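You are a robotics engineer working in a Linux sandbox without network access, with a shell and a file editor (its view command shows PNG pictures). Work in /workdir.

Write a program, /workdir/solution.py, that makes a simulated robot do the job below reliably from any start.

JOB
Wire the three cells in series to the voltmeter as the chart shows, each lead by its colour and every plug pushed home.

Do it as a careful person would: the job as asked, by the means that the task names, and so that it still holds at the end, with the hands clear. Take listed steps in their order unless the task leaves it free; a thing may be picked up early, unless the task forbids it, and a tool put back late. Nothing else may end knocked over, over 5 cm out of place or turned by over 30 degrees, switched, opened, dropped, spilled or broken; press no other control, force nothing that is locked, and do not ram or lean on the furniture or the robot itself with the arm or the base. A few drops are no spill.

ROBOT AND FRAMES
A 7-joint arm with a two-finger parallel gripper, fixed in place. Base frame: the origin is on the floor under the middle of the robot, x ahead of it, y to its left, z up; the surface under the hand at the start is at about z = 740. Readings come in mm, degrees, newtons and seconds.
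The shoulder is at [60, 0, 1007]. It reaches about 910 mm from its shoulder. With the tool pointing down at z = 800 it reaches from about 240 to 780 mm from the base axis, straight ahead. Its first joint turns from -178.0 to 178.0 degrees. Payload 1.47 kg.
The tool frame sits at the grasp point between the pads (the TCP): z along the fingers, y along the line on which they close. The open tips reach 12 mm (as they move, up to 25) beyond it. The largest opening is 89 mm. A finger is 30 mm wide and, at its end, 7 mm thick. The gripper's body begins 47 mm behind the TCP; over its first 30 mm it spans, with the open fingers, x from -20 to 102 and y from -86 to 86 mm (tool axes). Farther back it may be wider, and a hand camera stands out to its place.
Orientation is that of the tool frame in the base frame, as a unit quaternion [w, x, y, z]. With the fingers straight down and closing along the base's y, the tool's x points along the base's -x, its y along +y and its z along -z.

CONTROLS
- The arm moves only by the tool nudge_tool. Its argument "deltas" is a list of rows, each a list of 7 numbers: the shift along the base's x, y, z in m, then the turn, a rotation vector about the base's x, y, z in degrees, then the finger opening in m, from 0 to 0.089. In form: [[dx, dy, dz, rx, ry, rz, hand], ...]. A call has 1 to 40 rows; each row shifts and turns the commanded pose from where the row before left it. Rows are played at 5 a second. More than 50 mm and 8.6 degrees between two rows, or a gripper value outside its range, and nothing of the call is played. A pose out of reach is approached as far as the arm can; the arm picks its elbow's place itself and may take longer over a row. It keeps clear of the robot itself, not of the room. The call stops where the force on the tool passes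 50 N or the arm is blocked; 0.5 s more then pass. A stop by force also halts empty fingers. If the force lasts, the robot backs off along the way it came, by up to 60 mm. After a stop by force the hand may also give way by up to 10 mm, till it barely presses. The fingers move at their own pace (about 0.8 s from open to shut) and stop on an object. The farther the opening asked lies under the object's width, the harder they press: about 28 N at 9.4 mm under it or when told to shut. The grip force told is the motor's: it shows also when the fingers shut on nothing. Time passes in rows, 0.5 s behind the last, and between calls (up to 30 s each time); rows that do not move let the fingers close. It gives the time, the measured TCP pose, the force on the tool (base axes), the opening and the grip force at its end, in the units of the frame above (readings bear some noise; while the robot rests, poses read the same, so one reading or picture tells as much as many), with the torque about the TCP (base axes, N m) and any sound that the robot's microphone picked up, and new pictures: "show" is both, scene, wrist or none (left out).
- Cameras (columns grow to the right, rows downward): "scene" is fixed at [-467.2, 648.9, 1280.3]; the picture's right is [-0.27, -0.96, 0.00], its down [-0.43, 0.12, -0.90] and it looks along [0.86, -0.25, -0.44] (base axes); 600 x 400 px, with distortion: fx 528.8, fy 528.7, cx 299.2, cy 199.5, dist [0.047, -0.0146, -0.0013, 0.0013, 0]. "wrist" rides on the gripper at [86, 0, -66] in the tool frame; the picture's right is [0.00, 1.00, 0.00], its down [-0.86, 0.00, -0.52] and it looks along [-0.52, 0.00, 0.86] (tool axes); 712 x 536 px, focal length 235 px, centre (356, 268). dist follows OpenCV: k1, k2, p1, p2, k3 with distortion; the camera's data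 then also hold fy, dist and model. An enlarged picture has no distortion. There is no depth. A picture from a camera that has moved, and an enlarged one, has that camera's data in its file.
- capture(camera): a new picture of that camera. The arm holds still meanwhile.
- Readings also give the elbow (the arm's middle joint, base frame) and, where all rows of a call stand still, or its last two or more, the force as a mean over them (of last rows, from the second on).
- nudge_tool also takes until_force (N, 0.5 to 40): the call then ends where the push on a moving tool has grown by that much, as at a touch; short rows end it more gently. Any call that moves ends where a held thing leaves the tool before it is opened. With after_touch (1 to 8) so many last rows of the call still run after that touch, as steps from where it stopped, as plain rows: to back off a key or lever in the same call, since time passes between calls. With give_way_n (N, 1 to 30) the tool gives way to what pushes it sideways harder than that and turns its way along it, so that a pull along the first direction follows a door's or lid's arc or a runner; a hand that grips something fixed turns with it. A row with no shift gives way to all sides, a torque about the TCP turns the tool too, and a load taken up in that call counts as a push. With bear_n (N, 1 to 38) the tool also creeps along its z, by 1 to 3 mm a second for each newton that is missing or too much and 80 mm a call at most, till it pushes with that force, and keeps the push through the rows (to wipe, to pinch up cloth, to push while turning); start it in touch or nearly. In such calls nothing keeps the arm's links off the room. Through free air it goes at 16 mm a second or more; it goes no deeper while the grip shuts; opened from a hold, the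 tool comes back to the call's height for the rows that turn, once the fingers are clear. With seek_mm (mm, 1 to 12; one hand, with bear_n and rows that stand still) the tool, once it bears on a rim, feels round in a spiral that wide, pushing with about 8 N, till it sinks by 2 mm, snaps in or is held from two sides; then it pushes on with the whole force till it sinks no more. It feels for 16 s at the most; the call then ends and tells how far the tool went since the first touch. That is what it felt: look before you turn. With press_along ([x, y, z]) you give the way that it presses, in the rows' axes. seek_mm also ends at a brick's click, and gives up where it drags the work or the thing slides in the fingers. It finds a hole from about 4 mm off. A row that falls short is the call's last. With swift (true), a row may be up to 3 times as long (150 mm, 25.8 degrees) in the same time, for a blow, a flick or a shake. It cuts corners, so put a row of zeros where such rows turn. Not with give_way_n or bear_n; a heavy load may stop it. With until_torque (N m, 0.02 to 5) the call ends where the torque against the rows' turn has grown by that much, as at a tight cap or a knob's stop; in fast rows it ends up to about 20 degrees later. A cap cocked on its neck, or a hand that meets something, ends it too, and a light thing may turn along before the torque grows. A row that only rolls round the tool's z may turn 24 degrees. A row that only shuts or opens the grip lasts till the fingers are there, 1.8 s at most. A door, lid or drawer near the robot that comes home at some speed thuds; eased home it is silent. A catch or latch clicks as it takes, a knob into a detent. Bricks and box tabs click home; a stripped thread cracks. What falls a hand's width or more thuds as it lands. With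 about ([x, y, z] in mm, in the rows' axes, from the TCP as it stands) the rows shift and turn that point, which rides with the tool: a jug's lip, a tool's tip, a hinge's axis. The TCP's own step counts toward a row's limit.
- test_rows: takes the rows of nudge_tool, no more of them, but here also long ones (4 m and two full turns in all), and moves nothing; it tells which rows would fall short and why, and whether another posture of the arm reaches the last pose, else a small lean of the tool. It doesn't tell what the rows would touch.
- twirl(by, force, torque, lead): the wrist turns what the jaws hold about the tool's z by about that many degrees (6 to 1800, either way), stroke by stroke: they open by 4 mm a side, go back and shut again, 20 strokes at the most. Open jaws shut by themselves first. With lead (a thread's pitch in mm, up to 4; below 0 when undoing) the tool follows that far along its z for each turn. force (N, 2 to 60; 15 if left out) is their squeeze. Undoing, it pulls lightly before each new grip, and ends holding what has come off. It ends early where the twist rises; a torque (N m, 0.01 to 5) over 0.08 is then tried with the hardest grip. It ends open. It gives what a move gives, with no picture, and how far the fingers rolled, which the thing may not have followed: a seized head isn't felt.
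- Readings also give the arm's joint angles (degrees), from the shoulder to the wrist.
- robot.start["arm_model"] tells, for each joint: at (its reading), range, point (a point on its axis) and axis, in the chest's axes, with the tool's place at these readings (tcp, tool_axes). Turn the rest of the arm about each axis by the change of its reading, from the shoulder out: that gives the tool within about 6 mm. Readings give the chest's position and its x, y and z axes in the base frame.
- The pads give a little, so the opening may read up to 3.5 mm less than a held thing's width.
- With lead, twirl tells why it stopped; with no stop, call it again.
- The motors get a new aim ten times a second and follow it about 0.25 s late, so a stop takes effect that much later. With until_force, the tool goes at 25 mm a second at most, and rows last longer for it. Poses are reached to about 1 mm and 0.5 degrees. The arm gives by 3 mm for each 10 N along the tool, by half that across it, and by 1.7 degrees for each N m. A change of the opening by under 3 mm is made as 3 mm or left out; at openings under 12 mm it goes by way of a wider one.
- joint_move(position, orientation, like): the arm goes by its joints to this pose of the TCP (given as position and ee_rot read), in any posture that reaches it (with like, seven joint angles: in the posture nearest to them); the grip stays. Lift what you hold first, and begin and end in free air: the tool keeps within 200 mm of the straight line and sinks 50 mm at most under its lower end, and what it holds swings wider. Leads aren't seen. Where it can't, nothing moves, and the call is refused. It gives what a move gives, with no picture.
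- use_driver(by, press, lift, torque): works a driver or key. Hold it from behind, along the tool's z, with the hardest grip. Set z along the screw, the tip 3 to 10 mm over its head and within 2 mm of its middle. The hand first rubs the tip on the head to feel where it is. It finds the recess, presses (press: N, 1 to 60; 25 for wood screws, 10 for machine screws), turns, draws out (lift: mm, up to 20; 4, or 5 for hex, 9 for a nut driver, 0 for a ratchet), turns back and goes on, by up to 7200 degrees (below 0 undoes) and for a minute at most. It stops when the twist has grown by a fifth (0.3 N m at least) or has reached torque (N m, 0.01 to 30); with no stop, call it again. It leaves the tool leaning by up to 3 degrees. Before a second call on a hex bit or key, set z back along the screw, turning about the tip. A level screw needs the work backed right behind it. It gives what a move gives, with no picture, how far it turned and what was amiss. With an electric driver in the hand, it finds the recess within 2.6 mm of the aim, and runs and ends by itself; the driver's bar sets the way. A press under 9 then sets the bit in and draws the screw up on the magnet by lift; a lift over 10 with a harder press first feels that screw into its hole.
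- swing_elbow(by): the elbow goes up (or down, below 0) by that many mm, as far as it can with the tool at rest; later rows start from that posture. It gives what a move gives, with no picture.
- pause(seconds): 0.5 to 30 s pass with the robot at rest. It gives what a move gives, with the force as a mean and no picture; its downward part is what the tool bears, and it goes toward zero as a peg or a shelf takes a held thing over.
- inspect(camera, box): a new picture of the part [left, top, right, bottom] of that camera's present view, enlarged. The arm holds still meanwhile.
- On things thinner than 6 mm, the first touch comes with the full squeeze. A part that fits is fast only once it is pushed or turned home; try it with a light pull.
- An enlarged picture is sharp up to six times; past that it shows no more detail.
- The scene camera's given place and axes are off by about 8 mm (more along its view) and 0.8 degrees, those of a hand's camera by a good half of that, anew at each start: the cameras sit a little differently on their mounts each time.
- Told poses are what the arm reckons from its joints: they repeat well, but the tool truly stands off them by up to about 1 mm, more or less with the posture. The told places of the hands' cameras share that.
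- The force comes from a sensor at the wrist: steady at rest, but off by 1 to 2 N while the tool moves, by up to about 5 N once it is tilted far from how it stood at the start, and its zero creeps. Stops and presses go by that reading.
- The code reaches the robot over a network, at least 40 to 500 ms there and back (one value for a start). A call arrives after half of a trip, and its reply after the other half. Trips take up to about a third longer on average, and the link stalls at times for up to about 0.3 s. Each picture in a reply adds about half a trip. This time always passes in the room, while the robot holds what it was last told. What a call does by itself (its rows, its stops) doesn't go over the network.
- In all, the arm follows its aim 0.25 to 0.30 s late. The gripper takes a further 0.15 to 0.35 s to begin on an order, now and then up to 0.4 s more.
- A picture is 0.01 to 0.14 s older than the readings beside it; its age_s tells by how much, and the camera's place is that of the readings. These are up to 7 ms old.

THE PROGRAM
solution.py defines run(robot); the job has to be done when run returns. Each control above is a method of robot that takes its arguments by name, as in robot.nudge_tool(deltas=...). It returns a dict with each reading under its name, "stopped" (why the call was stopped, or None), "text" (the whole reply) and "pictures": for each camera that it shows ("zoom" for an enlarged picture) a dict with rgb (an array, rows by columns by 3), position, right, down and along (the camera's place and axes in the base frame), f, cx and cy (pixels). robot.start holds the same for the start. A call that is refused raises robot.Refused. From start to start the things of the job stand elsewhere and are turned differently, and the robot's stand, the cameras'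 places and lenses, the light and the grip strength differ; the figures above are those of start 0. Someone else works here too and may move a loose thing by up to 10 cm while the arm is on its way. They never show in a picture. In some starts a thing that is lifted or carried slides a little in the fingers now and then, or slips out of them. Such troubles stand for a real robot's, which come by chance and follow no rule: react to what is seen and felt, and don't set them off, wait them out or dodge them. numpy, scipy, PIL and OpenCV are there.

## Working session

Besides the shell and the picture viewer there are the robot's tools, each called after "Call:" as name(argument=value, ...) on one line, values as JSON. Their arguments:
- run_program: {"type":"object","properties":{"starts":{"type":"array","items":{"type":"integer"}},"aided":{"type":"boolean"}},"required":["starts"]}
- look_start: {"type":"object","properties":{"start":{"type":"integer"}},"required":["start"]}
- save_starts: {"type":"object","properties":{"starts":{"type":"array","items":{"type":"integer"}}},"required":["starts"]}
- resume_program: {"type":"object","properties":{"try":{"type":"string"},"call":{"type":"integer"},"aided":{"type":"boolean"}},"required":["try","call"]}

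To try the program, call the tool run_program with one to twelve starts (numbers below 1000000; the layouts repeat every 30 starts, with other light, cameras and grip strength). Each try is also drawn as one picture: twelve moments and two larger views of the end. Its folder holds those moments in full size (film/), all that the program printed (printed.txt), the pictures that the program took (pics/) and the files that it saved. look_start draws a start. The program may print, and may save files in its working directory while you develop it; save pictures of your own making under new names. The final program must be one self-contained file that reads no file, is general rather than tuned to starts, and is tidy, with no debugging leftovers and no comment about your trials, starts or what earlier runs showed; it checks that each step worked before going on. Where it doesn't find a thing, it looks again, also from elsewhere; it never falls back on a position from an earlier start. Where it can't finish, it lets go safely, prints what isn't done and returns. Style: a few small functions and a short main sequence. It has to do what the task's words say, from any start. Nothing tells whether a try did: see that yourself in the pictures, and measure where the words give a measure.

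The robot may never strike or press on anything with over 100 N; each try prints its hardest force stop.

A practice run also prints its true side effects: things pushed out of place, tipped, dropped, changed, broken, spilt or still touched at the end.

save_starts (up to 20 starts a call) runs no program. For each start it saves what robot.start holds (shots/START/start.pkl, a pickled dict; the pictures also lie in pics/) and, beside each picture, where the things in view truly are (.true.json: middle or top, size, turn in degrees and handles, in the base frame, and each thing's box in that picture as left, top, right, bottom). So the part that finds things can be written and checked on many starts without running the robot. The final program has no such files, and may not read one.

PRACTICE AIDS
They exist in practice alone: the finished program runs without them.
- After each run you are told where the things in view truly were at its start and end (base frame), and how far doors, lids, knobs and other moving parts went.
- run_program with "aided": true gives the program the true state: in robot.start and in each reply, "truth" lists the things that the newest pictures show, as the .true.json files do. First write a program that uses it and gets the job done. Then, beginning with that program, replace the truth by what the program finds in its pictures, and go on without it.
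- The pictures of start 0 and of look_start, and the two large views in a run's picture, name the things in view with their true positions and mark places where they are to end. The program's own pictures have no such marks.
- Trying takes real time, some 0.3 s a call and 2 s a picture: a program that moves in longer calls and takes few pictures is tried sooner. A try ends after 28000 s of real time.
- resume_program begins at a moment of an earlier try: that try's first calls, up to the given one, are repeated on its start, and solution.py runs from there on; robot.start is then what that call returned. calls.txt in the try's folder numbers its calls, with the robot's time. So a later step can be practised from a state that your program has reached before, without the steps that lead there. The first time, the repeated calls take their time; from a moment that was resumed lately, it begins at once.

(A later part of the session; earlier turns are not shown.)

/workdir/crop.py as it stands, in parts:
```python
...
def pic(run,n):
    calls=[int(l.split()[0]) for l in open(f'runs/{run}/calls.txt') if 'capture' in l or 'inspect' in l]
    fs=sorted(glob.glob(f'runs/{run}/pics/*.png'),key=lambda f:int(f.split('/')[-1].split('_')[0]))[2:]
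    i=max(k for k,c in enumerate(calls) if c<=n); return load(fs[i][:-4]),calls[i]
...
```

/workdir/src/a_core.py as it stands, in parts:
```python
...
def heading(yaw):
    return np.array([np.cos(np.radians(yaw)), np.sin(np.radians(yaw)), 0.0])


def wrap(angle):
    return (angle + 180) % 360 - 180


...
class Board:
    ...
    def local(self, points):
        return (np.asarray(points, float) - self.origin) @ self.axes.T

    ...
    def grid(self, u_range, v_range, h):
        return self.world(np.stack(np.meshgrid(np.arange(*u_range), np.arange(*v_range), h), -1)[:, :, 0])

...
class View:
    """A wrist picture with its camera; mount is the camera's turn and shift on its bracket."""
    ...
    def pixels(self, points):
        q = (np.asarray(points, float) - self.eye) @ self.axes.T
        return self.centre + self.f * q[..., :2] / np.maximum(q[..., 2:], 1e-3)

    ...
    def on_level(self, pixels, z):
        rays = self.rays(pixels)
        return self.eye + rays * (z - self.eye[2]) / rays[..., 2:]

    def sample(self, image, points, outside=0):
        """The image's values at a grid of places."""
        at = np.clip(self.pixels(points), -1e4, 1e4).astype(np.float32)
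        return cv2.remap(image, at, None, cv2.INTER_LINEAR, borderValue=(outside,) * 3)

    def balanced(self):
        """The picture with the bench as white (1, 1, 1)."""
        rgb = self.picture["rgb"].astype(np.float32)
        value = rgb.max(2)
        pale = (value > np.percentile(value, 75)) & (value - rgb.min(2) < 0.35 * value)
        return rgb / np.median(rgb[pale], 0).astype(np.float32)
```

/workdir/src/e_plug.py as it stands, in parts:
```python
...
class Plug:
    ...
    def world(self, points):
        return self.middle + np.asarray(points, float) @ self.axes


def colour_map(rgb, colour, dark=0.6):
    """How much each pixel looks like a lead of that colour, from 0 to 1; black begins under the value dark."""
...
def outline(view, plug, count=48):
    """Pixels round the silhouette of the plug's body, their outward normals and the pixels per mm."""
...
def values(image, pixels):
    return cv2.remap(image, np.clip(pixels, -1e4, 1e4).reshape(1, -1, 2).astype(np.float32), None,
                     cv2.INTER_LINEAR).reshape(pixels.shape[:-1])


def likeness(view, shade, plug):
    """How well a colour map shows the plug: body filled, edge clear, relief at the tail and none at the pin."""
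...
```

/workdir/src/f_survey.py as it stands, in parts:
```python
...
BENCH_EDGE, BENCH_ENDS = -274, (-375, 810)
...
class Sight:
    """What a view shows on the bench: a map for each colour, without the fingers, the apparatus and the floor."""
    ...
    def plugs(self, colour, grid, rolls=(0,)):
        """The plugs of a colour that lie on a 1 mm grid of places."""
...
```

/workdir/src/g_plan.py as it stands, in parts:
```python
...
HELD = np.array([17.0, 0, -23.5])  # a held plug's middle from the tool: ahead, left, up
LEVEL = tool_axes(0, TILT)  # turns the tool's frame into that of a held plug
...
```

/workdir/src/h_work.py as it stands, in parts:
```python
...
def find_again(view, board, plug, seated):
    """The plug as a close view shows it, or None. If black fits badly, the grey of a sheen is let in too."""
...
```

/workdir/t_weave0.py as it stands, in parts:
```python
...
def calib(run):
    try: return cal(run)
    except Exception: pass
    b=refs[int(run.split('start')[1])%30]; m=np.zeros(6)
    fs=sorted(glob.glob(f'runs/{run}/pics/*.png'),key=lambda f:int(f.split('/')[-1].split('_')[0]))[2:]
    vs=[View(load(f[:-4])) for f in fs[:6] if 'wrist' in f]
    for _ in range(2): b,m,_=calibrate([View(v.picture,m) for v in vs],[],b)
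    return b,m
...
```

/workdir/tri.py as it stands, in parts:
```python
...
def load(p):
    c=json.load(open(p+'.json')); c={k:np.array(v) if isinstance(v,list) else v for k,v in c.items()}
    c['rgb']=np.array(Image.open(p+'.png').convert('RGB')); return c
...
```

```bash
cd /workdir && cat src/c_arm.py src/z_dev.py; cat fin.py; cat crop.py; cat t_weave0.py; cat zs.py
```

```text
# ---- Moving the arm ----

def shifted(pose, offset):
    return pose._replace(place=pose.place + offset)


def drawn_in(pose):
    """The pose brought toward the robot as far as the arm needs to reach it high over the bench."""
    level = pose.place * [1, 1, 0]
    return shifted(pose, level * min(640 / np.linalg.norm(level) - 1, 0))


def aloft(pose):
    return drawn_in(shifted(pose, (BENCH + HIGH - pose.place[2]) * UP))


class Arm:
    """Keeps the commanded pose. Its yaw isn't wrapped, as the wrist can't turn for ever."""

    def __init__(self, robot):
        self.robot, self.reply, self.mount = robot, robot.start, np.zeros(6)
        self.model = {key: np.array(value, float) for key, value in robot.start["arm_model"].items()}
        self.chest, self.hand = np.array(robot.start["chest position"]), robot.start["opening"]
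        self.start = self.measured()
        self.take_measured(0.0)

    def measured(self):
        w, x, y, z = self.reply["ee_rot"]
        return np.array(self.reply["position"], float), Rotation.from_quat([x, y, z, w]).as_matrix()

    def take_measured(self, near_yaw):
        place, self.axes = self.measured()
        yaw = np.degrees(np.arctan2(-self.axes[0, 1], self.axes[1, 1]))
        self.pose = Pose(place, near_yaw + wrap(yaw - near_yaw), np.degrees(np.arcsin(-self.axes[2, 0])))

    def bearing(self, place):
        x, y, _ = place - self.chest - self.model["point"][0]
        return np.degrees(np.arctan2(y, x))

    def tool_at(self, joints):
        turns = Rotation.from_rotvec(self.model["axis"] * (joints - self.model["at"])[:, None], degrees=True)
        place, axes = self.model["tcp"], self.model["tool_axes"].T
        for point, turn in zip(self.model["point"][::-1], turns.as_matrix()[::-1]):
            place, axes = point + turn @ (place - point), turn @ axes
        return self.chest + place, axes

    def posture(self, pose, side):
        """Joint angles for a pose with the wrist wound to one side (-1 or 1), and their strain (under 1 is easy)."""
        roll = 180 * side - pose.yaw + self.bearing(pose.place)
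        if abs(roll) > 235:
            return None, np.inf
        wanted = tool_axes(pose.yaw, pose.tilt)

        def misfit(joints):
            place, axes = self.tool_at(joints)
            return [*(place - pose.place), *(200 * (axes - wanted).ravel()), joints[2] / 60, joints[4] / 60,
                    max(joints[3] - 145, 0) / 12, max(abs(joints[6]) - 160, 0) / 8]

        guess = [self.bearing(pose.place), 20, 0, 100, 0, 80, np.clip(roll, -160, 160)]
        fit = least_squares(misfit, guess, method="lm", max_nfev=400, ftol=1e-3)
        return fit.x, np.linalg.norm(fit.fun)

    def eased(self, pose, side, roll=155, most=360):
        """The pose turned, by no more than most, till the wrist needn't roll any farther than roll."""
        wound = 180 * side - pose.yaw + self.bearing(pose.place)
        return pose._replace(yaw=pose.yaw + np.clip(wound - np.clip(wound, -roll, roll), -most, most))

    def easier_side(self, pose):
        return min((-1, 1), key=lambda side: self.posture(pose, side)[1])

    def swing(self, pose, side):
        """Goes by the joints to a pose high over the bench."""
        x, y, z, w = Rotation.from_matrix(tool_axes(pose.yaw, pose.tilt)).as_quat()
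        try:
            self.reply = self.robot.joint_move(position=pose.place.tolist(), orientation=[w, x, y, z],
                                               like=self.posture(pose, side)[0].tolist())
        except self.robot.Refused:
            return False
        self.take_measured(pose.yaw)
        return np.linalg.norm(self.pose.place - pose.place) < 5

    def steps(self, poses, step):
        """The way through the poses, cut into rows: for each its pose and the tool's axes."""
        last, way = self.pose, [(self.pose, self.axes)]
        for pose in poses:
            shift, yaw, tilt = (to - since for to, since in zip(pose, last))
            askew = Rotation.from_matrix(way[-1][1] @ tool_axes(last.yaw, last.tilt).T).as_rotvec(degrees=True)
            count = int(max(np.linalg.norm(shift) / step, (np.hypot(yaw, tilt) + np.linalg.norm(askew)) / 7)) + 1
            for part in np.arange(1, count + 1) / count:
                at = Pose(last.place + part * shift, last.yaw + part * yaw, last.tilt + part * tilt)
                way.append((at, Rotation.from_rotvec((1 - part) * askew, True).as_matrix() @ tool_axes(*at[1:])))
            last = pose
        return way

    def go(self, *poses, step=35, **options):
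        """Moves through the poses and tells whether it got there."""
        way = self.steps(poses, step)
        for first in range(0, len(way) - 1, 40):
            leg = way[first:first + 41]
            rows = [[*(to.place - at.place) / 1000, *Rotation.from_matrix(b @ a.T).as_rotvec(True), self.hand / 1000]
                    for (at, a), (to, b) in zip(leg, leg[1:])]
            self.reply = self.robot.nudge_tool(deltas=rows, **options)
            (place, axes), (self.pose, self.axes) = self.measured(), leg[-1]
            short = np.linalg.norm(place - self.pose.place) > 4 + 0.4 * self.force()
            dev_move(self, [self.pose], short or np.abs(axes - self.axes).max() > 0.06, options)  #DEV
            if self.reply["stopped"] or short or np.abs(axes - self.axes).max() > 0.06:
                self.take_measured(leg[len(leg) // 2][0].yaw)
                return False
        return True

    def shift(self, offset, **options):
        return self.go(shifted(self.pose, offset), **options)

    def rise(self, **options):
        """Goes up to where the arm may swing, straight up at first."""
        height = self.pose.place[2] - BENCH
        return height > HIGH - 10 or self.go(shifted(self.pose, max(120 - height, 0) * UP), aloft(self.pose), **options)

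    def force(self):
        return np.linalg.norm(self.reply["wrist_force"])

    def grip(self, opening):
        """Drives the fingers to an opening and tells the one that they reach."""
        self.hand = opening
        self.reply = self.robot.nudge_tool(deltas=[[0, 0, 0, 0, 0, 0, opening / 1000]] * 3)
        return self.reply["opening"]

    def settle(self):
        self.reply = self.robot.pause(seconds=0.5)

    def look(self):
        self.settle()
        return View(self.robot.capture(camera="wrist")["pictures"]["wrist"], self.mount)

    def zoom(self, place, radius):
        """An enlarged picture of what lies within the radius of a place."""
        self.settle()
        tcp, axes = self.measured()
        start = self.robot.start["pictures"]["wrist"]
        seen_at_start = self.start[0] + self.start[1] @ axes.T @ (place - tcp)
        view = View(start, self.mount)
        size = np.array(start["rgb"].shape[1::-1])
        half = size * np.clip(radius * view.f / ((seen_at_start - view.eye) @ view.axes[2]) / size[1], 1 / 12, 0.5)
        middle = np.clip(view.pixels(seen_at_start), half, size - half)
        box = [int(edge) for edge in (*(middle - half), *(middle + half))]
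        return View(self.robot.inspect(camera="wrist", box=box)["pictures"]["zoom"], self.mount)


import pickle as _pickle
np.set_printoptions(precision=1, suppress=True, linewidth=200)
_D = {"truth": [], "n": 0, "t": 0, "held": [], "log": open("log.txt", "w")}


def _f(x):
    if isinstance(x, (float, np.floating)):
        return f"{x:.2f}"
    return str(x)


def dev(*words):
    print(f"{_D['n']:3d} {_D['t']:5.0f}s", *map(_f, words), file=_D["log"], flush=True)


def extra(reply):
    skip = ("time", "position", "ee_rot", "wrist_force", "torque", "opening", "grasp_force", "joint angles", "elbow",
            "chest position", "chest axes", "joints allow a turn about the tool's z of", "truth")
    return [l[:200] for l in reply["text"].split("\n") if l.split(":")[0] not in skip]


class dev_robot:
    def __init__(self, robot):
        self._r, self.start, self.Refused = robot, robot.start, robot.Refused

    def __getattr__(self, name):
        def call(**k):
            try:
                r = getattr(self._r, name)(**k)
            except self._r.Refused as e:
                dev("REFUSED", name, str(e)[:300])
                raise
            _D["n"] += 1
            _D["t"] = r.get("time", _D["t"])
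            if r.get("pictures") and "truth" in r:
                _D["truth"] = r["truth"]
            if name == "joint_move":
                dev("  swing like", np.round(k["like"]).astype(int), "got", np.round(r["joint angles"]).astype(int), r["stopped"] or "")
            if "heard" in r["text"]:
                dev("  HEARD", [l for l in r["text"].split("\n") if "heard" in l])
            return r
        return call


def dev_move(arm, poses, short, options):
    r = arm.reply
    if r["stopped"] or short or "DEVALL" in globals():
        dev("  move", "SHORT" if short and not r["stopped"] else "", (r["stopped"] or "")[:90], "left", poses[-1].place - r["position"], "F", r["wrist_force"], "J", np.round(r["joint angles"]).astype(int), "o", r["opening"], extra(r) if short and not r["stopped"] else "")


def true_plug(colour, place):
    T = [t for t in _D["truth"] if t["name"] == colour + " banana plug"]
    return min(T, key=lambda t: np.linalg.norm(t["centre"] - place), default=None)


def _err(p):
    t = true_plug(p.colour, p.middle)
    if t is None:
        return ""
    e = (p.middle - t["centre"]) @ p.axes.T
    return f"<{e[0]:.1f},{e[1]:.1f},{e[2]:.0f},{wrap(p.yaw - t['yaw'] - 90):.0f}>"


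def dev_survey(board, loose, found, sights):
    _D["board"] = board
    dev("SURVEY", len(sights), len(found), *[f"{p.colour[:3]}({board.local(p.middle)[0]:.0f},{board.local(p.middle)[1]:.0f},{wrap(p.yaw - board.yaw):.0f}) {p.fit:.2f}" for p in sorted(loose, key=lambda p: p.colour)])


def dev_task(board, task):
    if task:
        dev("TASK", task.grip.plug.colour, board.local(task.grip.plug.middle)[:2].round(), "cord" if task.grip.cord else "flip" if task.grip.flip else "", "side", task.side, "->", task.grip.plug.socket, "seat" if task.seats else "lay", "cost", task.cost, "grip", task.grip.cost)


def dev_hover(plug, seen):
    dev("hover", seen.fit, "roll", seen.roll, (seen.middle - plug.middle) @ plug.axes.T, wrap(seen.yaw - plug.yaw), _err(seen), "clutter", clutter(seen.sight, seen.colour, Pose(seen.world([-17, 0, 0]), seen.yaw, 0)))


def _in_hand(arm, colour):
    tcp, axes = arm.measured()
    t = true_plug(colour, tcp + 25 * axes[:, 2])
    if t is None:
        return None, None
    return tool_axes(0, TILT) @ axes.T @ (t["centre"] - tcp) - HELD, t


def dev_held(arm, view, colour, edge, pin, fill, reach, aside, fit, pitch):
    off, t = _in_hand(arm, colour)
    dev("held", colour, f"edge {edge:.1f} pin {pin:.1f} fill {fill:.0f} fit {fit:.2f} p {pitch:.1f} reach {reach:.1f} y {aside:.1f} z {(edge+pin-1.3)/0.917:.1f} true", off, t and (t["yaw"], t["tilt"]), "o", arm.reply["opening"], "J", np.round(arm.reply["joint angles"]).astype(int))
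    _D["held"].append((_D["n"], colour, view.picture, arm.mount, arm.measured(), t))
    _pickle.dump(_D["held"], open("held.pkl", "wb"))


def dev_tasks(board, tasks):
    best = {}
    for t in sorted(tasks, key=lambda t: t.cost):
        best.setdefault((t.grip.plug.socket, "k" if t.grip.cord else "f" if t.grip.flip else "s" if t.seats else "l"), t)
    dev("opts", *[f"{k[0]}:{k[1]}{'+' if t.side > 0 else '-'}{t.cost:.1f}" for k, t in best.items()])


def dev_spread(arm, board, poses):
    if not carry(arm, *poses[:-4]):
        return False
    arm.look()
    dev("HANG", board.local(arm.measured()[0]).round(), [(t["name"][:3], board.local(t["centre"]).round()) for t in _D["truth"] if "plug" in t["name"] and t["centre"][2] > 765 and board.local(t["centre"])[1] < -15], np.round(arm.reply["joint angles"]).astype(int))
    return carry(arm, *poses[-4:])
"""fin.py run ... : the four last zooms of each run, one row per run -> v/a.png"""
import sys,glob
from PIL import Image,ImageDraw
rows=[]
for run in sys.argv[1:]:
    fs=sorted(glob.glob(f'runs/{run}/pics/*zoom.png'),key=lambda f:int(f.split('/')[-1].split('_')[0]))[-4:]
    rows.append((run,[Image.open(f).convert('RGB').rotate(0).resize((240,180),Image.LANCZOS) for f in fs]))
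cols=1 if len(rows)<5 else 2
M=Image.new('RGB',(970*cols,184*((len(rows)+cols-1)//cols)))
for k,(run,ims) in enumerate(rows):
    for j,im in enumerate(ims): M.paste(im,(k%cols*970+j*240,k//cols*184))
    ImageDraw.Draw(M).text((k%cols*970+3,k//cols*184+3),run,fill=(255,0,255))
M.save('v/a.png')
"""crop.py cols run:call,... : for surveys, top view of the bench (u range, v range) from the best sight"""
import sys,glob
from lib import *
from t_sur import cal
from PIL import Image,ImageDraw
def pic(run,n):
    calls=[int(l.split()[0]) for l in open(f'runs/{run}/calls.txt') if 'capture' in l or 'inspect' in l]
    fs=sorted(glob.glob(f'runs/{run}/pics/*.png'),key=lambda f:int(f.split('/')[-1].split('_')[0]))[2:]
    i=max(k for k,c in enumerate(calls) if c<=n); return load(fs[i][:-4]),calls[i]
if __name__=='__main__':
    cols=int(sys.argv[1]); u0,u1=map(int,sys.argv[2].split(',')); ims=[]
    for a in sys.argv[3:]:
        run,ns=a.split(':'); b,m=cal(run)
        for n in map(int,ns.split(',')):
            vs=[View(pic(run,k)[0],m) for k in (n,n-3)]
            v=min(vs,key=lambda v:abs(b.local(v.eye)[0]-(u0+u1)/2))
            im=Image.fromarray(v.sample(v.picture['rgb'],b.grid((u0,u1),(-280,60),7))[::-1]); ImageDraw.Draw(im).text((3,3),f'{run[-2:]}:{n}',fill=(255,0,255)); ims.append(im)
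    w,h=ims[0].size; M=Image.new('RGB',(w*cols,h*((len(ims)+cols-1)//cols)))
    for k,i in enumerate(ims): M.paste(i,(k%cols*w,k//cols*h))
    M.save('v/a.png')
from crop import *
import os
from multiprocessing import Pool
refs={}
for r in sorted(os.listdir('runs')):
    try: refs[int(r.split('start')[1])%30]=cal(r)[0]
    except Exception: pass
def calib(run):
    try: return cal(run)
    except Exception: pass
    b=refs[int(run.split('start')[1])%30]; m=np.zeros(6)
    fs=sorted(glob.glob(f'runs/{run}/pics/*.png'),key=lambda f:int(f.split('/')[-1].split('_')[0]))[2:]
    vs=[View(load(f[:-4])) for f in fs[:6] if 'wrist' in f]
    for _ in range(2): b,m,_=calibrate([View(v.picture,m) for v in vs],[],b)
    return b,m
def surveys(run):
    L=[l.split() for l in open(f'runs/{run}/calls.txt')]
    calls=[int(l[0]) for l in L if l[-1] in('capture','inspect')]
    fs=sorted(glob.glob(f'runs/{run}/pics/*.png'),key=lambda f:int(f.split('/')[-1].split('_')[0]))[2:]
    G=[]
    for c,f in zip(calls,fs):
        if 'wrist' not in f or c<21: continue
        if G and c-G[-1][-1][0]<=4: G[-1].append((c,f))
        else: G.append([(c,f)])
    return G
def one(run):
    b,m=calib(run); out=[]
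    G=surveys(run)
    for g in G[:1] if not run.endswith(tuple(str(19+30*k) for k in range(20))) else G[:5]:
        if len(g)<2: continue
        found=[];sights=[]
        for c,f in g[:2]:
            v=View(load(f[:-4]),m); s=Sight(v,b,set()); u=int(b.local(v.eye)[0]); sights.append(s)
            found+=[p for k in CHART for p in s.plugs(k,b.grid((u-300,u+300),(BENCH_EDGE,170),7))]
        out.append((run,g[0][0],(*b.origin[:2],b.yaw),m,[f for c,f in g[:2]],[(p.colour,p.middle,p.yaw,p.fit,p.socket,sights.index(p.sight)) for p in loose_plugs(b,found,set())]))
    return out
if __name__=='__main__':
    runs=[r for r in sorted(os.listdir('runs')) if int(r[:3]) in (27,28,29,30,33,36,37,38,40)]
    with Pool(2) as p: R=sum(p.map(one,runs),[])
    pickle.dump(R,open('first.pkl','wb')); print(len(R))
"""zs.py cols scale run:call,call ... : montage of the pictures taken by these calls (or the last one before) -> v/a.png"""
import sys,glob
from PIL import Image,ImageDraw
cols,sc=int(sys.argv[1]),float(sys.argv[2]); ims=[]
for a in sys.argv[3:]:
    run,ns=a.split(':')
    calls=[int(l.split()[0]) for l in open(f'runs/{run}/calls.txt') if 'capture' in l or 'inspect' in l]
    fs=sorted(glob.glob(f'runs/{run}/pics/*.png'),key=lambda f:int(f.split('/')[-1].split('_')[0]))[2:]
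    for n in map(int,ns.split(',')):
        i=max(k for k,c in enumerate(calls) if c<=n)
        im=Image.open(fs[i]).convert('RGB')
        if 'zoom' in fs[i]: im=im.rotate(180)
        im=im.resize((int(712*sc),int(536*sc)),Image.LANCZOS); ImageDraw.Draw(im).text((3,3),f'{run}:{calls[i]}',fill=(255,0,255)); ims.append(im)
w,h=ims[0].size; M=Image.new('RGB',(w*cols,h*((len(ims)+cols-1)//cols)))
for k,i in enumerate(ims): M.paste(i,(k%cols*w,k//cols*h))
M.save('v/a.png')
```

```bash
cd /workdir && ls -d runs/049* 2>/dev/null | head -20; ls; d=$(ls -d */049_start338* 2>/dev/null); echo $d; sed -n 215,275p $d/calls.txt | cut -c1-200
```

```text
runs/049_start322
runs/049_start323
runs/049_start324
runs/049_start328
runs/049_start329
runs/049_start330
runs/049_start337
runs/049_start338
runs/049_start340
runs/049_start341
runs/049_start357
runs/049_start439
__pycache__
base.py
boards.pkl
build.sh
cal.pkl
col.py
cov.pkl
cov_old.pkl
crop.py
ed.py
edge.pkl
fin.py
first.pkl
gaps.pkl
lay.py
lg.sh
lib.py
mkres.py
mont.py
old
ov.sh
pics
probe.py
runs
sheen.pkl
sheet.py
shots
side.py
solution.py
src
src_old
start0
t_all.py
t_b3.py
t_b4.py
t_blk.py
t_blk2.py
t_board.py
t_box.py
t_cal.py
t_cal2.py
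t_cal3.py
t_cov.py
t_cov0.py
t_edge.py
t_edge2.py
t_g305.py
t_gap.py
t_gap2.py
t_gap3.py
t_hb.py
t_held.py
t_held0.py
t_held2.py
t_held3.py
t_hov.py
t_ik.py
t_lay.py
t_lost.py
t_park.py
t_plan.py
t_plug.py
t_plug0.py
t_reach.py
t_scene.py
t_sheen.py
t_st.py
t_str.py
t_sur.py
t_sv.py
t_top.py
t_weave.py
t_weave0.py
t_weave2.py
t_weave3.py
t_weave4.py
t_weave5.py
t_x.py
t_y.py
t_z.py
tops.py
tri.py
v
zs.py
runs/049_start338
215 612.7 s nudge_tool
216 614.0 s nudge_tool
217 615.6 s nudge_tool
218 626.0 s nudge_tool
219 630.2 s joint_move
220 631.3 s pause
221 631.5 s capture
222 634.3 s joint_move
223 635.4 s pause
224 635.5 s capture
225 640.0 s joint_move
226 642.5 s nudge_tool
227 643.7 s pause
228 643.8 s inspect
229 646.5 s nudge_tool
230 647.5 s joint_move
231 650.0 s nudge_tool
232 651.1 s pause
233 651.2 s inspect
234 653.9 s nudge_tool
235 656.1 s nudge_tool
236 657.8 s nudge_tool
237 665.5 s nudge_tool
238 674.8 s nudge_tool
239 675.9 s pause
240 676.0 s inspect
241 679.9 s nudge_tool
242 681.0 s pause
243 681.1 s inspect
244 682.5 s nudge_tool
245 685.0 s nudge_tool
246 687.1 s nudge_tool
247 688.8 s nudge_tool
248 690.5 s nudge_tool
249 692.4 s nudge_tool
250 696.2 s nudge_tool
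251 698.1 s nudge_tool
252 705.9 s nudge_tool
253 709.1 s joint_move
254 710.3 s pause
255 710.4 s inspect
256 712.6 s joint_move
257 713.8 s pause
258 713.9 s inspect
259 715.3 s joint_move
260 716.4 s pause
261 716.6 s inspect
262 718.0 s joint_move
263 719.1 s pause
264 719.2 s inspect
265 720.6 s joint_move
266 721.8 s pause
267 721.9 s capture
268 725.1 s joint_move
269 726.2 s pause
270 726.4 s capture
271 730.2 s joint_move
272 732.7 s nudge_tool
273 733.8 s pause
274 734.0 s inspect
275 736.4 s nudge_tool
```

```bash
cd /workdir && cat > t_338.py <<'E'
from t_weave0 import *
run='049_start338'
b,m=calib(run)
seated={'Cu3','V+','Cu2','Zn3','Cu1','Zn2','Zn1'}
for n in (221,224):
    p,c=pic(run,n); v=View(p,m); s=Sight(v,b,seated); u=int(b.local(v.eye)[0])
    for q in s.plugs('black',b.grid((u-300,u+300),(BENCH_EDGE,170),7)):
        print(c,b.local(q.middle).round(),round(wrap(q.yaw-b.yaw)),round(q.fit,2))
ims=[]
for n in (228,233):
    p,c=pic(run,n); v=View(p,m)
    at=v.on_level(np.array(p['rgb'].shape[1::-1])/2,747); u,w,_=b.local(at)
    print(c,'eye',b.local(v.eye).round(),'at',b.local(at).round())
    for dark in (0.5,0.7):
        s=Sight(v,b,seated,dark)
        for q in s.plugs('black',b.grid((u-35,u+35),(w-35,w+35),7),(0,45)):
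            r=Plug('black',q.world([-8,0,0]),q.yaw+180,q.roll)
            tail=lambda q:values(s.shades['black'],v.pixels(q.world([(x,0,0) for x in (-24,-27,-30,-34)]))).round(2)
            pin=lambda q:values(s.shades['black'],v.pixels(q.world([(x,0,0) for x in (22,25,29,32)]))).round(2)
            print('  ',dark,b.local(q.middle).round(),round(wrap(q.yaw-b.yaw)),q.roll,round(q.fit,2),'rev',round(likeness(v,s.shades['black'],r),2),tail(q),pin(q))
        ims.append(np.hstack([p['rgb'],(np.dstack([s.shades['black']]*3)*255).astype(np.uint8)]))
Image.fromarray(np.vstack([np.hstack([ims[0],ims[1][:,ims[1].shape[1]//2:]]),np.hstack([ims[2],ims[3][:,ims[3].shape[1]//2:]])])).resize((1500,752)).save('v/a.png')
E
python3 t_338.py
```

```text
221 [268. -81.   7.] -98 0.69
221 [247. -79.   7.] 91 0.52
224 [268. -81.   7.] -99 0.66
224 [255. -80.   7.] 88 0.55
228 eye [372. -91. 132.] at [268. -81.   7.]
   0.7 [260. -81.   7.] 86 0 0.64 rev 0.4 [1. 1. 1. 1.] [0. 0. 0. 0.]
   0.7 [260. -81.   7.] 86 0 0.64 rev 0.42 [1. 1. 1. 1.] [0. 0. 0. 0.]
233 eye [372. -86. 132.] at [260. -80.   7.]
   0.7 [268. -82.   7.] -99 0 0.67 rev 0.28 [1. 1. 1. 1.] [0. 0. 0. 0.]
   0.7 [260. -81.   7.] 86 0 0.59 rev 0.33 [1. 1. 1. 1.] [0.08 0.   0.   0.  ]
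```

View /workdir/v/a.png

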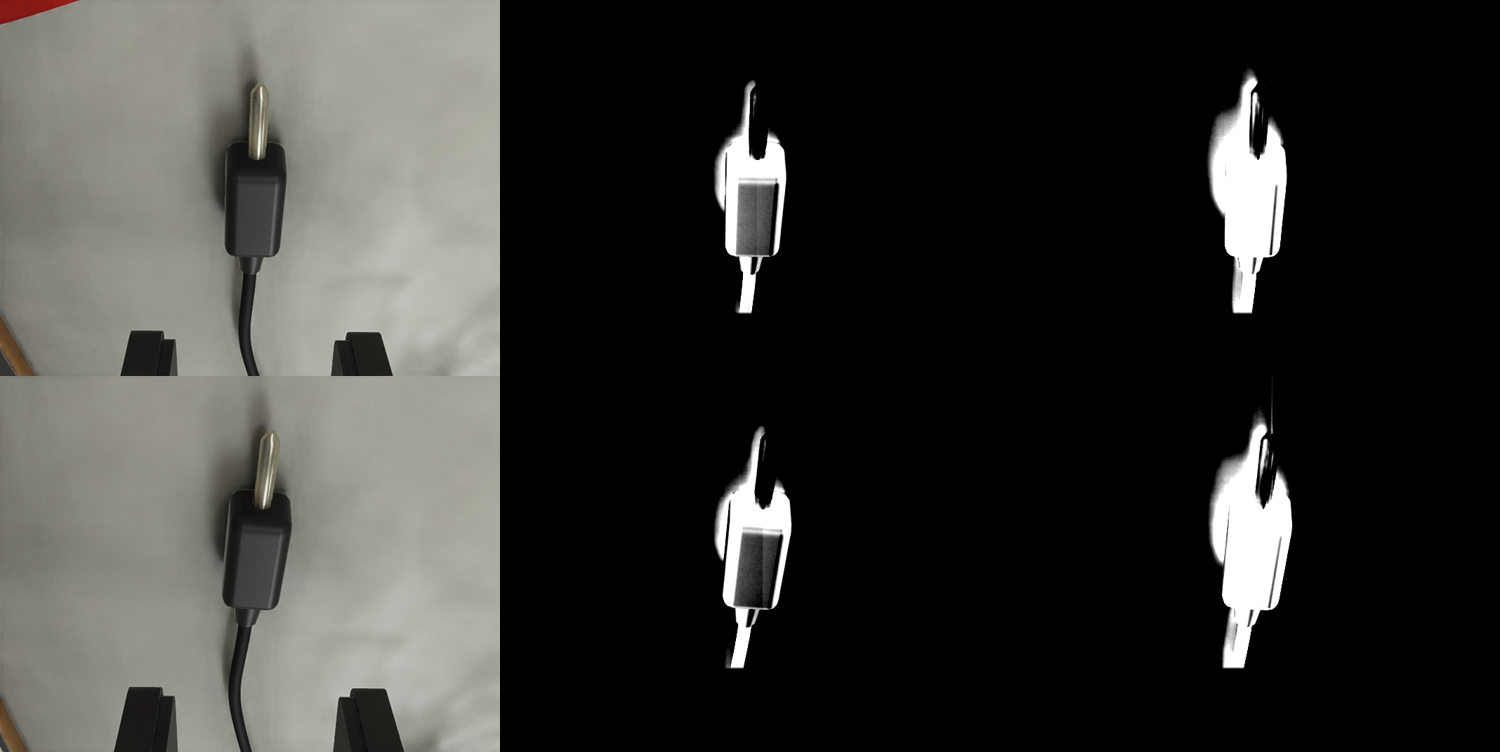

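```bash
cd /workdir && cat t_held3.py | head -40; cat t_sheen.py | head -50; cat lib.py; ls runs/*/held.pkl | wc -l; nproc; cat t_hov.py | head -30
```

```text
from lib import *
out=[]
for spec in sys.argv[1:]:
    r,ns=spec.split(':'); ns=[int(x) for x in ns.split(',')]
    for n,c,p,m,(tcp,ax),t in pickle.load(open(f'runs/{r}/held.pkl','rb')):
        if n not in ns: continue
        view=View(p,m); frame=LEVEL@ax.T; tip=HELD+[TIP,0,0]
        ray=tcp+tip@frame-view.eye; upward=np.cross(ray/np.linalg.norm(ray),frame[1])
        left,up=np.meshgrid(np.arange(14,-14,-0.1),np.arange(12,-12,-0.1))
        im=view.sample(p['rgb'],tcp+tip@frame+left[...,None]*frame[1]+up[...,None]*upward).copy()
        im[:,140,1]//=2; im[120,:,1]//=2
        cv2.putText(im,f'{r[4:]} {n}',(2,14),0,0.5,(255,0,255),1); out.append(im)
while len(out)%6: out.append(out[0]*0)
Image.fromarray(np.vstack([np.hstack(out[i:i+6]) for i in range(0,len(out),6)])).save('v/a.png')
from crop import *
import re,multiprocessing as mp
def jobs():
    for d in sorted(glob.glob('runs/02[789]_*')+glob.glob('runs/03*')):
        run=d[5:]; calls=[(int(l.split()[0]),l.split()[-1]) for l in open(d+'/calls.txt') if l.split()[0].isdigit()]
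        for l in open(d+'/log.txt'):
            m=re.match(r'\s*(\d+)\s+\d+s TASK black \[\s*(-?\d+)\.\s+(-?\d+)\.\s*\] (\w*)',l)
            if m and m[4]!='cord':
                n=next((c for c,k in calls if c>int(m[1]) and k in('inspect','capture')),None)
                if n and dict(calls)[n]=='inspect': yield run,n,int(m[2]),int(m[3])
def one(j):
    run,n,u,v=j; b,m=cal(run); vw=View(pic(run,n)[0],m); out=[]
    for dark in (0.5,0.6,0.7):
        s=Sight(vw,b,set(),dark)
        p=max(s.plugs('black',b.grid((u-35,u+35),(v-35,v+35),7),(0,45)),key=lambda p:p.fit,default=None)
        out.append((p.fit,*b.local(p.middle)[:2],wrap(p.yaw-b.yaw),p.roll) if p else (0,0,0,0,0))
    return j,np.array(out)
if __name__=='__main__':
    R=mp.Pool(4).map(one,list(jobs())); pickle.dump(R,open('sheen.pkl','wb'))
    F=np.array([o[:,0] for j,o in R]); print(len(F),'mean',F.mean(0),'<.7',(F<.7).sum(0),'<.55',(F<.55).sum(0),'best of .5,.7',(F[:,[0,2]].max(1)<.7).sum())
    for j,o in R:
        if o[0,0]<0.78 or o[1,0]<0.72 or o[:,0].argmax()>0 and np.abs(o[o[:,0].argmax(),1:3]-o[0,1:3]).max()>1: print(j,*[np.round(x,2).tolist() for x in o])
import pickle,sys,glob,json,time
for _f in sorted(glob.glob('/workdir/src/[a-y]_*.py')): exec(''.join(l for l in open(_f) if '#DEV' not in l))
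from tri import load
from PIL import Image
np.set_printoptions(precision=2,suppress=True,linewidth=200)
160
2
import pickle,sys
for f in ('a_core','b_board','c_arm','d_cal','e_plug','f_survey'): exec(''.join(l for l in open(f'src/{f}.py') if '#DEV' not in l))
from tri import load
from PIL import Image
b=Board(348.8,612.6,44.9); m=np.array([0.3,0.6,-0.2,-0.6,-4.9,-2.5]); top=[];bot=[]
for n in ('057','109','144','322','432'):
    v=View(load(f'runs/012_start1/pics/{n}_zoom'),m); s=Sight(v,b,set())
    top.append(cv2.resize(v.picture['rgb'],None,fx=.5,fy=.5)[::-1,::-1]); bot.append(cv2.resize((np.dstack([s.shades['black']]*3)*255).astype(np.uint8),None,fx=.5,fy=.5)[::-1,::-1])
third=[cv2.resize(load(f'runs/012_start1/pics/{n}')['rgb'],top[0].shape[1::-1])[::-1,::-1] for n in ('317_wrist','331_zoom','339_zoom','360_wrist','383_wrist')]
h,w=top[0].shape[:2]
Image.fromarray(np.vstack([np.hstack([cv2.resize(i,(w,h)) for i in r]) for r in (top,bot,third)])).save('v/a.png')
```

```bash
cd /workdir && python3 zs.py 4 0.5 049_start338:240,243,214,211 && sed -n 195,214p runs/049_start338/calls.txt | grep inspect
```

```text
(no output)
```

View /workdir/v/a.png

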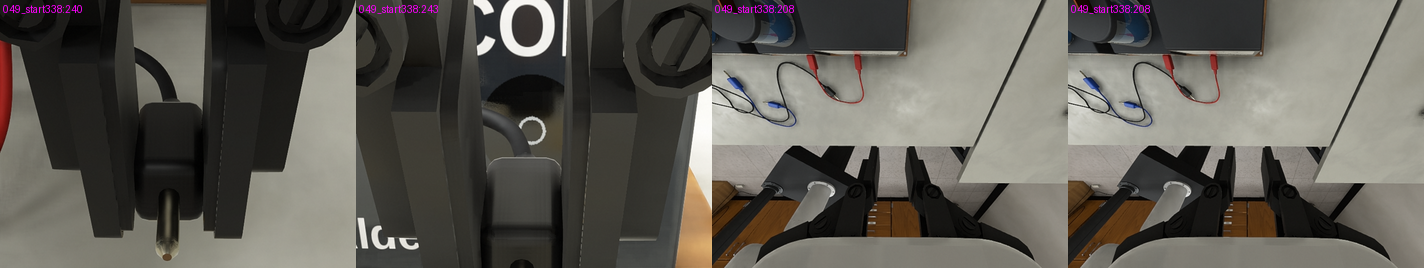

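```bash
cd /workdir && cat > t_rev.py <<'E'
from t_weave0 import *
def rect(view,tcp,ax):
    frame=LEVEL@ax.T; mid=tcp+HELD@frame
    y,x=np.meshgrid(np.arange(9,-9,-0.25),np.arange(60,-45,-0.5))
    return view.sample(view.balanced(),mid+x[...,None]*frame[0]+y[...,None]*frame[1])
out=[]
for f in sorted(glob.glob('runs/03[3-9]*/held.pkl')+glob.glob('runs/04*/held.pkl')):
    for n,c,p,m,(tcp,ax),t in pickle.load(open(f,'rb')):
        out.append((f[5:-9],n,c,rect(View(p,m),tcp,ax)))
run='049_start338'; b,m=calib(run); p,c=pic(run,240); v=View(p,m)
# tool pose from the camera
told=np.array([p['right'],p['down'],p['along']]); cam=np.array([[0,1,0],[-0.856,0,-0.517],[-0.517,0,0.856]])
f=sorted(glob.glob('runs/041*/held.pkl'))[0]; n,c,q,mm,(tcp,ax),t=pickle.load(open(f,'rb'))[0]
tq=np.array([q['right'],q['down'],q['along']]); cam=tq@ax; off=ax.T@(np.array(q['position'])-tcp)
ax2=told.T@cam; tcp2=np.array(p['position'])-ax2@off
out.append((run,240,'black',rect(v,tcp2,ax2)))
pickle.dump(out,open('rev.pkl','wb')); print(len(out))
B=[o for o in out if o[2]=='black']
ims=[np.clip(o[3]*200,0,255).astype(np.uint8) for o in B[-60:]]
Image.fromarray(np.vstack([np.hstack(ims[i:i+20]) for i in range(0,60,20)])).save('v/a.png')
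E
python3 t_rev.py
```

```text
451
```

View /workdir/v/a.png

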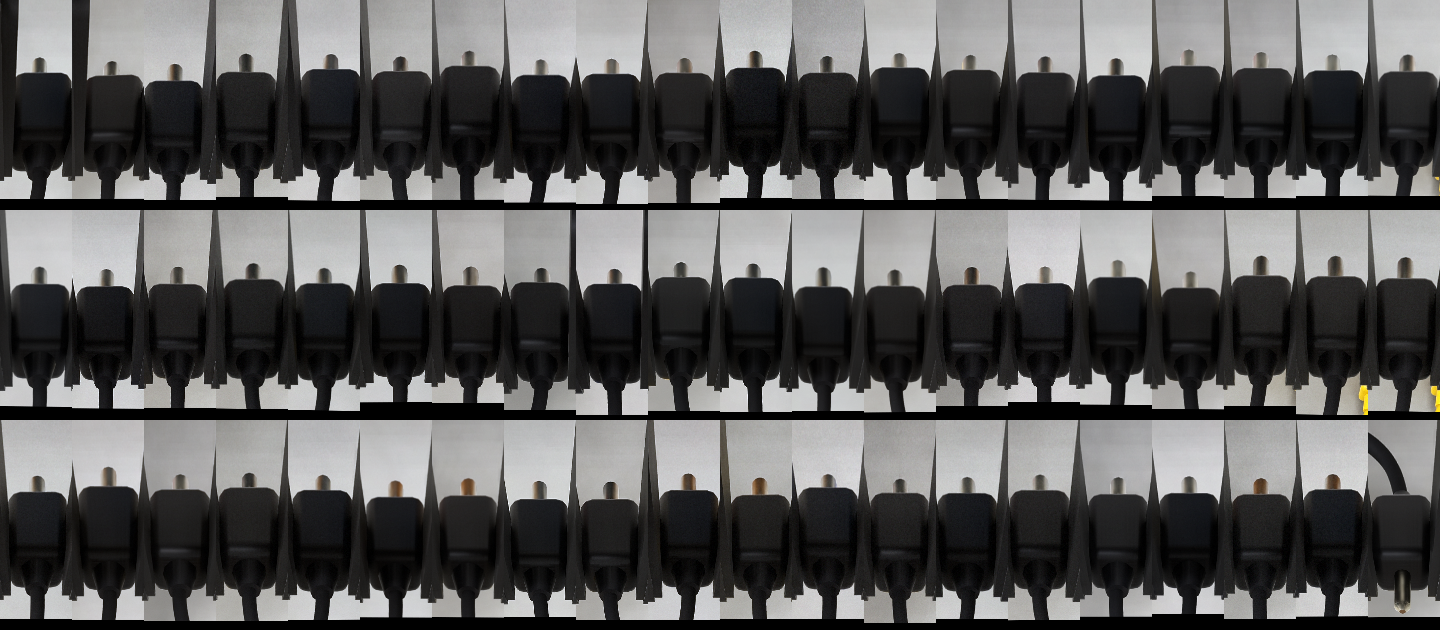

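```bash
cd /workdir && cat > t_rev2.py <<'E'
from lib import *
out=pickle.load(open('rev.pkl','rb'))
xs=np.arange(60,-45,-0.5)
R=[]
for r,n,c,im in out:
    s=colour_map(im,c); valid=im.max(2)[:,20:52].min(1)>0
    last=xs[valid][-1]
    k=(xs<=-28)&(xs>=-37)
    row=cv2.blur(s,(9,1))[k][:,12:60].max(1)
    R.append((row.mean(),row.min(),last,r,n,c))
for x in sorted(R)[:12]: print(np.round(x[:3],2),x[3:])
print(np.percentile([x[2] for x in R],[0,5,50,95,100]))
for x in sorted(R,key=lambda x:x[1])[:8]: print(np.round(x[:3],2),x[3:])
idx=np.argsort([x[0] for x in R])[:20]
Image.fromarray(np.hstack([np.clip(out[i][3]*200,0,255).astype(np.uint8) for i in idx])).save('v/a.png')
E
python3 t_rev2.py
```

```text
[  0.47   0.   -38.  ] ('049_start338', 240, 'black')
[  0.95   0.02 -36.  ] ('037_start213', 114, 'red')
[  0.95   0.02 -36.  ] ('037_start203', 59, 'red')
[  0.95   0.02 -36.  ] ('037_start213', 175, 'blue')
[  0.96   0.28 -36.5 ] ('037_start213', 84, 'red')
[  0.97   0.49 -36.5 ] ('037_start213', 59, 'red')
[  0.99   0.73 -36.5 ] ('037_start213', 166, 'blue')
[  1.     0.98 -36.5 ] ('041_start325', 84, 'red')
[  1.     0.98 -36.5 ] ('036_start200', 59, 'red')
[  1.   1. -44.] ('033_start183', 189, 'blue')
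[  1.    1.  -43.5] ('033_start181', 122, 'blue')
[  1.    1.  -43.5] ('033_start183', 399, 'black')
[-44.  -42.  -39.5 -37.  -35.5]
[  0.47   0.   -38.  ] ('049_start338', 240, 'black')
[  0.95   0.02 -36.  ] ('037_start213', 114, 'red')
[  0.95   0.02 -36.  ] ('037_start203', 59, 'red')
[  0.95   0.02 -36.  ] ('037_start213', 175, 'blue')
[  0.96   0.28 -36.5 ] ('037_start213', 84, 'red')
[  0.97   0.49 -36.5 ] ('037_start213', 59, 'red')
[  0.99   0.73 -36.5 ] ('037_start213', 166, 'blue')
[  1.     0.98 -36.5 ] ('041_start325', 84, 'red')
```

View /workdir/v/a.png

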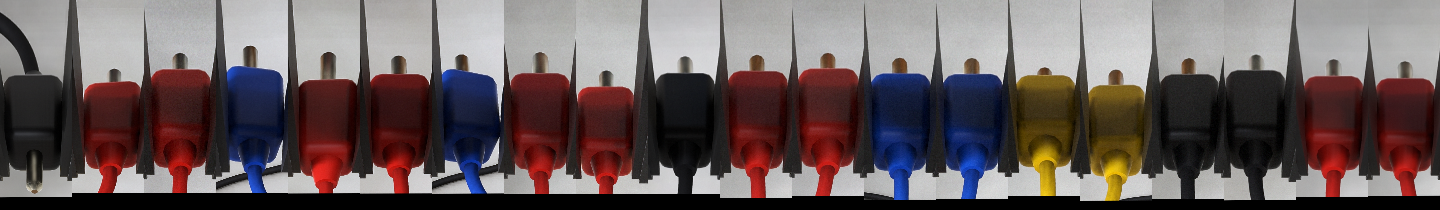

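```bash
cd /workdir && cat > t_dir.py <<'E'
from t_weave0 import *
import re,lib
def jobs():
    for d in sorted(glob.glob('runs/02[789]_*')+glob.glob('runs/03*')+glob.glob('runs/041*')):
        if not os.path.exists(d+'/log.txt'): continue
        run=d[5:]; calls=[(int(l.split()[0]),l.split()[-1]) for l in open(d+'/calls.txt') if l.split()[0].isdigit()]
        for l in open(d+'/log.txt'):
            m=re.match(r'\s*(\d+)\s+\d+s TASK (\w+) \[\s*(-?\d+)\.\s+(-?\d+)\.\s*\] (\w*)',l)
            if m and m[5]!='cord' and (m[2]=='black' or m[5]=='flip' or int(m[1])%5==0):
                n=next((c for c,k in calls if c>int(m[1]) and k in('inspect','capture')),None)
                if n and dict(calls)[n]=='inspect': yield run,n,m[2],int(m[3]),int(m[4]),m[5]=='flip'
    yield '049_start338',228,'black',268,-81,True
    yield '049_start338',233,'black',268,-81,True
def parts(view,shade,plug):
    edge, normal, scale = outline(view, plug)
    steps = np.array([0.5, 1.5, 3.0])[:, None, None] * scale * normal
    body = values(shade, edge - steps).mean() - values(shade, edge + steps).mean()
    at=lambda xs,ys=(0,): values(shade, view.pixels(plug.world([(x, y, 0) for x in xs for y in ys]))).mean()
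    return body,at
def V(k):
    def f(view,shade,plug):
        body,at=parts(view,shade,plug)
        tail,pin=at((-24,-27,-30,-34)),at((22,25,29,32))
        if k==1: tail=min(tail,at((-19,-21)))
        if k==2: tail=at((-19,-21,-24,-27,-30,-34))
        if k==3: tail=tail*at((-19,-21),(-1,1))
        if k==4: tail=min(tail,at((-19,-21))); pin=at((19,22,25,29,32))
        return 0.8*body+0.2*(tail-pin)
    return f
def best(f,view,shade,ref,flip):
    def plug(x): return Plug(ref.colour, np.array([x[0], x[1], ref.middle[2]]) + 4 * heading(x[2]), x[2], ref.roll)
    x0=np.array([*ref.world([-4,0,0])[:2],ref.yaw+flip])
    x=max((x0+a*heading(ref.yaw)+[0,0,t] for a in range(-4,5,2) for t in (-6,0,6)),key=lambda x:f(view,shade,plug(x)))
    r=minimize(lambda x:-f(view,shade,plug(x)),x,method='Nelder-Mead',options={"initial_simplex": x + np.vstack([np.zeros(3), np.diag([2, 2, 8])]),"xatol": 0.15, "fatol": 1e-3})
    return -r.fun,r.x
def job(j):
    run,n,c,u,v,flip=j; b,m=calib(run); vw=View(pic(run,n)[0],m)
    ref=find_again(vw,b,Plug(c,b.world([u,v,7]),0),set())
    if ref is None: return None
    if run=='049_start338': ref=Plug(c,b.world([268,-82,7]),b.yaw-99); ref.sight=Sight(vw,b,set(),0.7)
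    o=[]
    for k in range(5):
        (a,xa),(r,xr)=(best(V(k),vw,ref.sight.shades[c],ref,fl) for fl in (0,180)); o.append((a,r,*xa))
    return j,np.array(o)
if __name__=='__main__':
    J=list(jobs()); print(len(J),flush=True)
    with Pool(2) as p: R=[r for r in p.map(job,J) if r]
    pickle.dump(R,open('dir.pkl','wb'))
    A=np.array([o for j,o in R]); M=A[...,0]-A[...,1]
    print('margin pct',np.percentile(M,[0,1,5,25,50],axis=0),sep='\n'); print('fit pct',np.percentile(A[...,0],[1,5,25,50],axis=0),sep='\n')
    print('moved',np.percentile(np.abs(A[:,1:,2:]-A[:,:1,2:]),[50,95,99],axis=0).round(1).tolist())
    for i in np.argsort(M.min(1))[:16]: print(R[i][0],M[i],A[i,:,0])
E
timeout 560 python3 t_dir.py
```

```text
333
margin pct
[[0.04 0.06 0.06 0.09 0.1 ]
 [0.11 0.11 0.1  0.11 0.13]
 [0.17 0.17 0.13 0.17 0.19]
 [0.21 0.21 0.16 0.2  0.24]
 [0.23 0.23 0.18 0.23 0.26]]
fit pct
[[0.68 0.68 0.68 0.68 0.68]
 [0.76 0.76 0.76 0.76 0.76]
 [0.84 0.84 0.84 0.83 0.84]
 [0.87 0.87 0.87 0.87 0.87]]
moved [[[0.0, 0.0, 0.0], [0.0, 0.0, 0.0], [0.0, 0.0, 0.0], [0.0, 0.0, 0.0]], [[0.0, 0.0, 0.0], [0.1, 0.1, 0.2], [0.1, 0.1, 0.7], [0.1, 0.1, 0.2]], [[0.1, 0.1, 0.2], [0.3, 0.3, 0.8], [0.4, 0.5, 1.6], [0.3, 0.6, 1.2]]]
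('049_start338', 228, 'black', 268, -81, True) [0.04 0.06 0.06 0.1  0.1 ] [0.68 0.68 0.68 0.68 0.68]
('028_start92', 264, 'black', -12, -71, False) [0.13 0.13 0.08 0.13 0.16] [0.82 0.82 0.83 0.82 0.83]
('049_start338', 233, 'black', 268, -81, True) [0.08 0.1  0.1  0.1  0.1 ] [0.67 0.67 0.67 0.67 0.67]
('028_start98', 126, 'black', 161, -110, False) [0.1  0.1  0.13 0.09 0.11] [0.72 0.72 0.72 0.7  0.72]
('030_start113', 260, 'black', 586, -31, False) [0.27 0.27 0.1  0.27 0.28] [0.83 0.83 0.83 0.83 0.83]
('028_start97', 231, 'black', -65, -52, False) [0.29 0.29 0.1  0.29 0.29] [0.85 0.85 0.85 0.85 0.85]
('037_start203', 247, 'black', 564, -38, False) [0.17 0.17 0.11 0.17 0.25] [0.83 0.83 0.83 0.83 0.83]
('030_start117', 255, 'black', 506, -117, False) [0.18 0.18 0.13 0.11 0.24] [0.74 0.74 0.74 0.66 0.74]
('027_start44', 222, 'black', -20, -39, False) [0.11 0.11 0.13 0.11 0.12] [0.81 0.81 0.82 0.81 0.81]
('039_start305', 242, 'black', -23, -43, False) [0.18 0.18 0.11 0.17 0.2 ] [0.74 0.74 0.74 0.73 0.74]
('037_start208', 230, 'black', 478, -46, False) [0.15 0.15 0.11 0.14 0.19] [0.79 0.79 0.79 0.78 0.79]
('041_start333', 119, 'red', 385, -139, False) [0.17 0.17 0.12 0.17 0.2 ] [0.82 0.82 0.82 0.82 0.82]
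('041_start336', 246, 'black', 514, -54, False) [0.17 0.17 0.12 0.16 0.23] [0.8  0.8  0.8  0.79 0.8 ]
('037_start204', 149, 'black', 26, -66, False) [0.14 0.14 0.12 0.14 0.18] [0.84 0.84 0.84 0.84 0.84]
('028_start44', 224, 'yellow', 59, -140, False) [0.17 0.17 0.12 0.17 0.18] [0.78 0.78 0.78 0.78 0.78]
('041_start332', 254, 'black', -10, -81, False) [0.13 0.13 0.12 0.13 0.18] [0.85 0.85 0.85 0.85 0.84]
```

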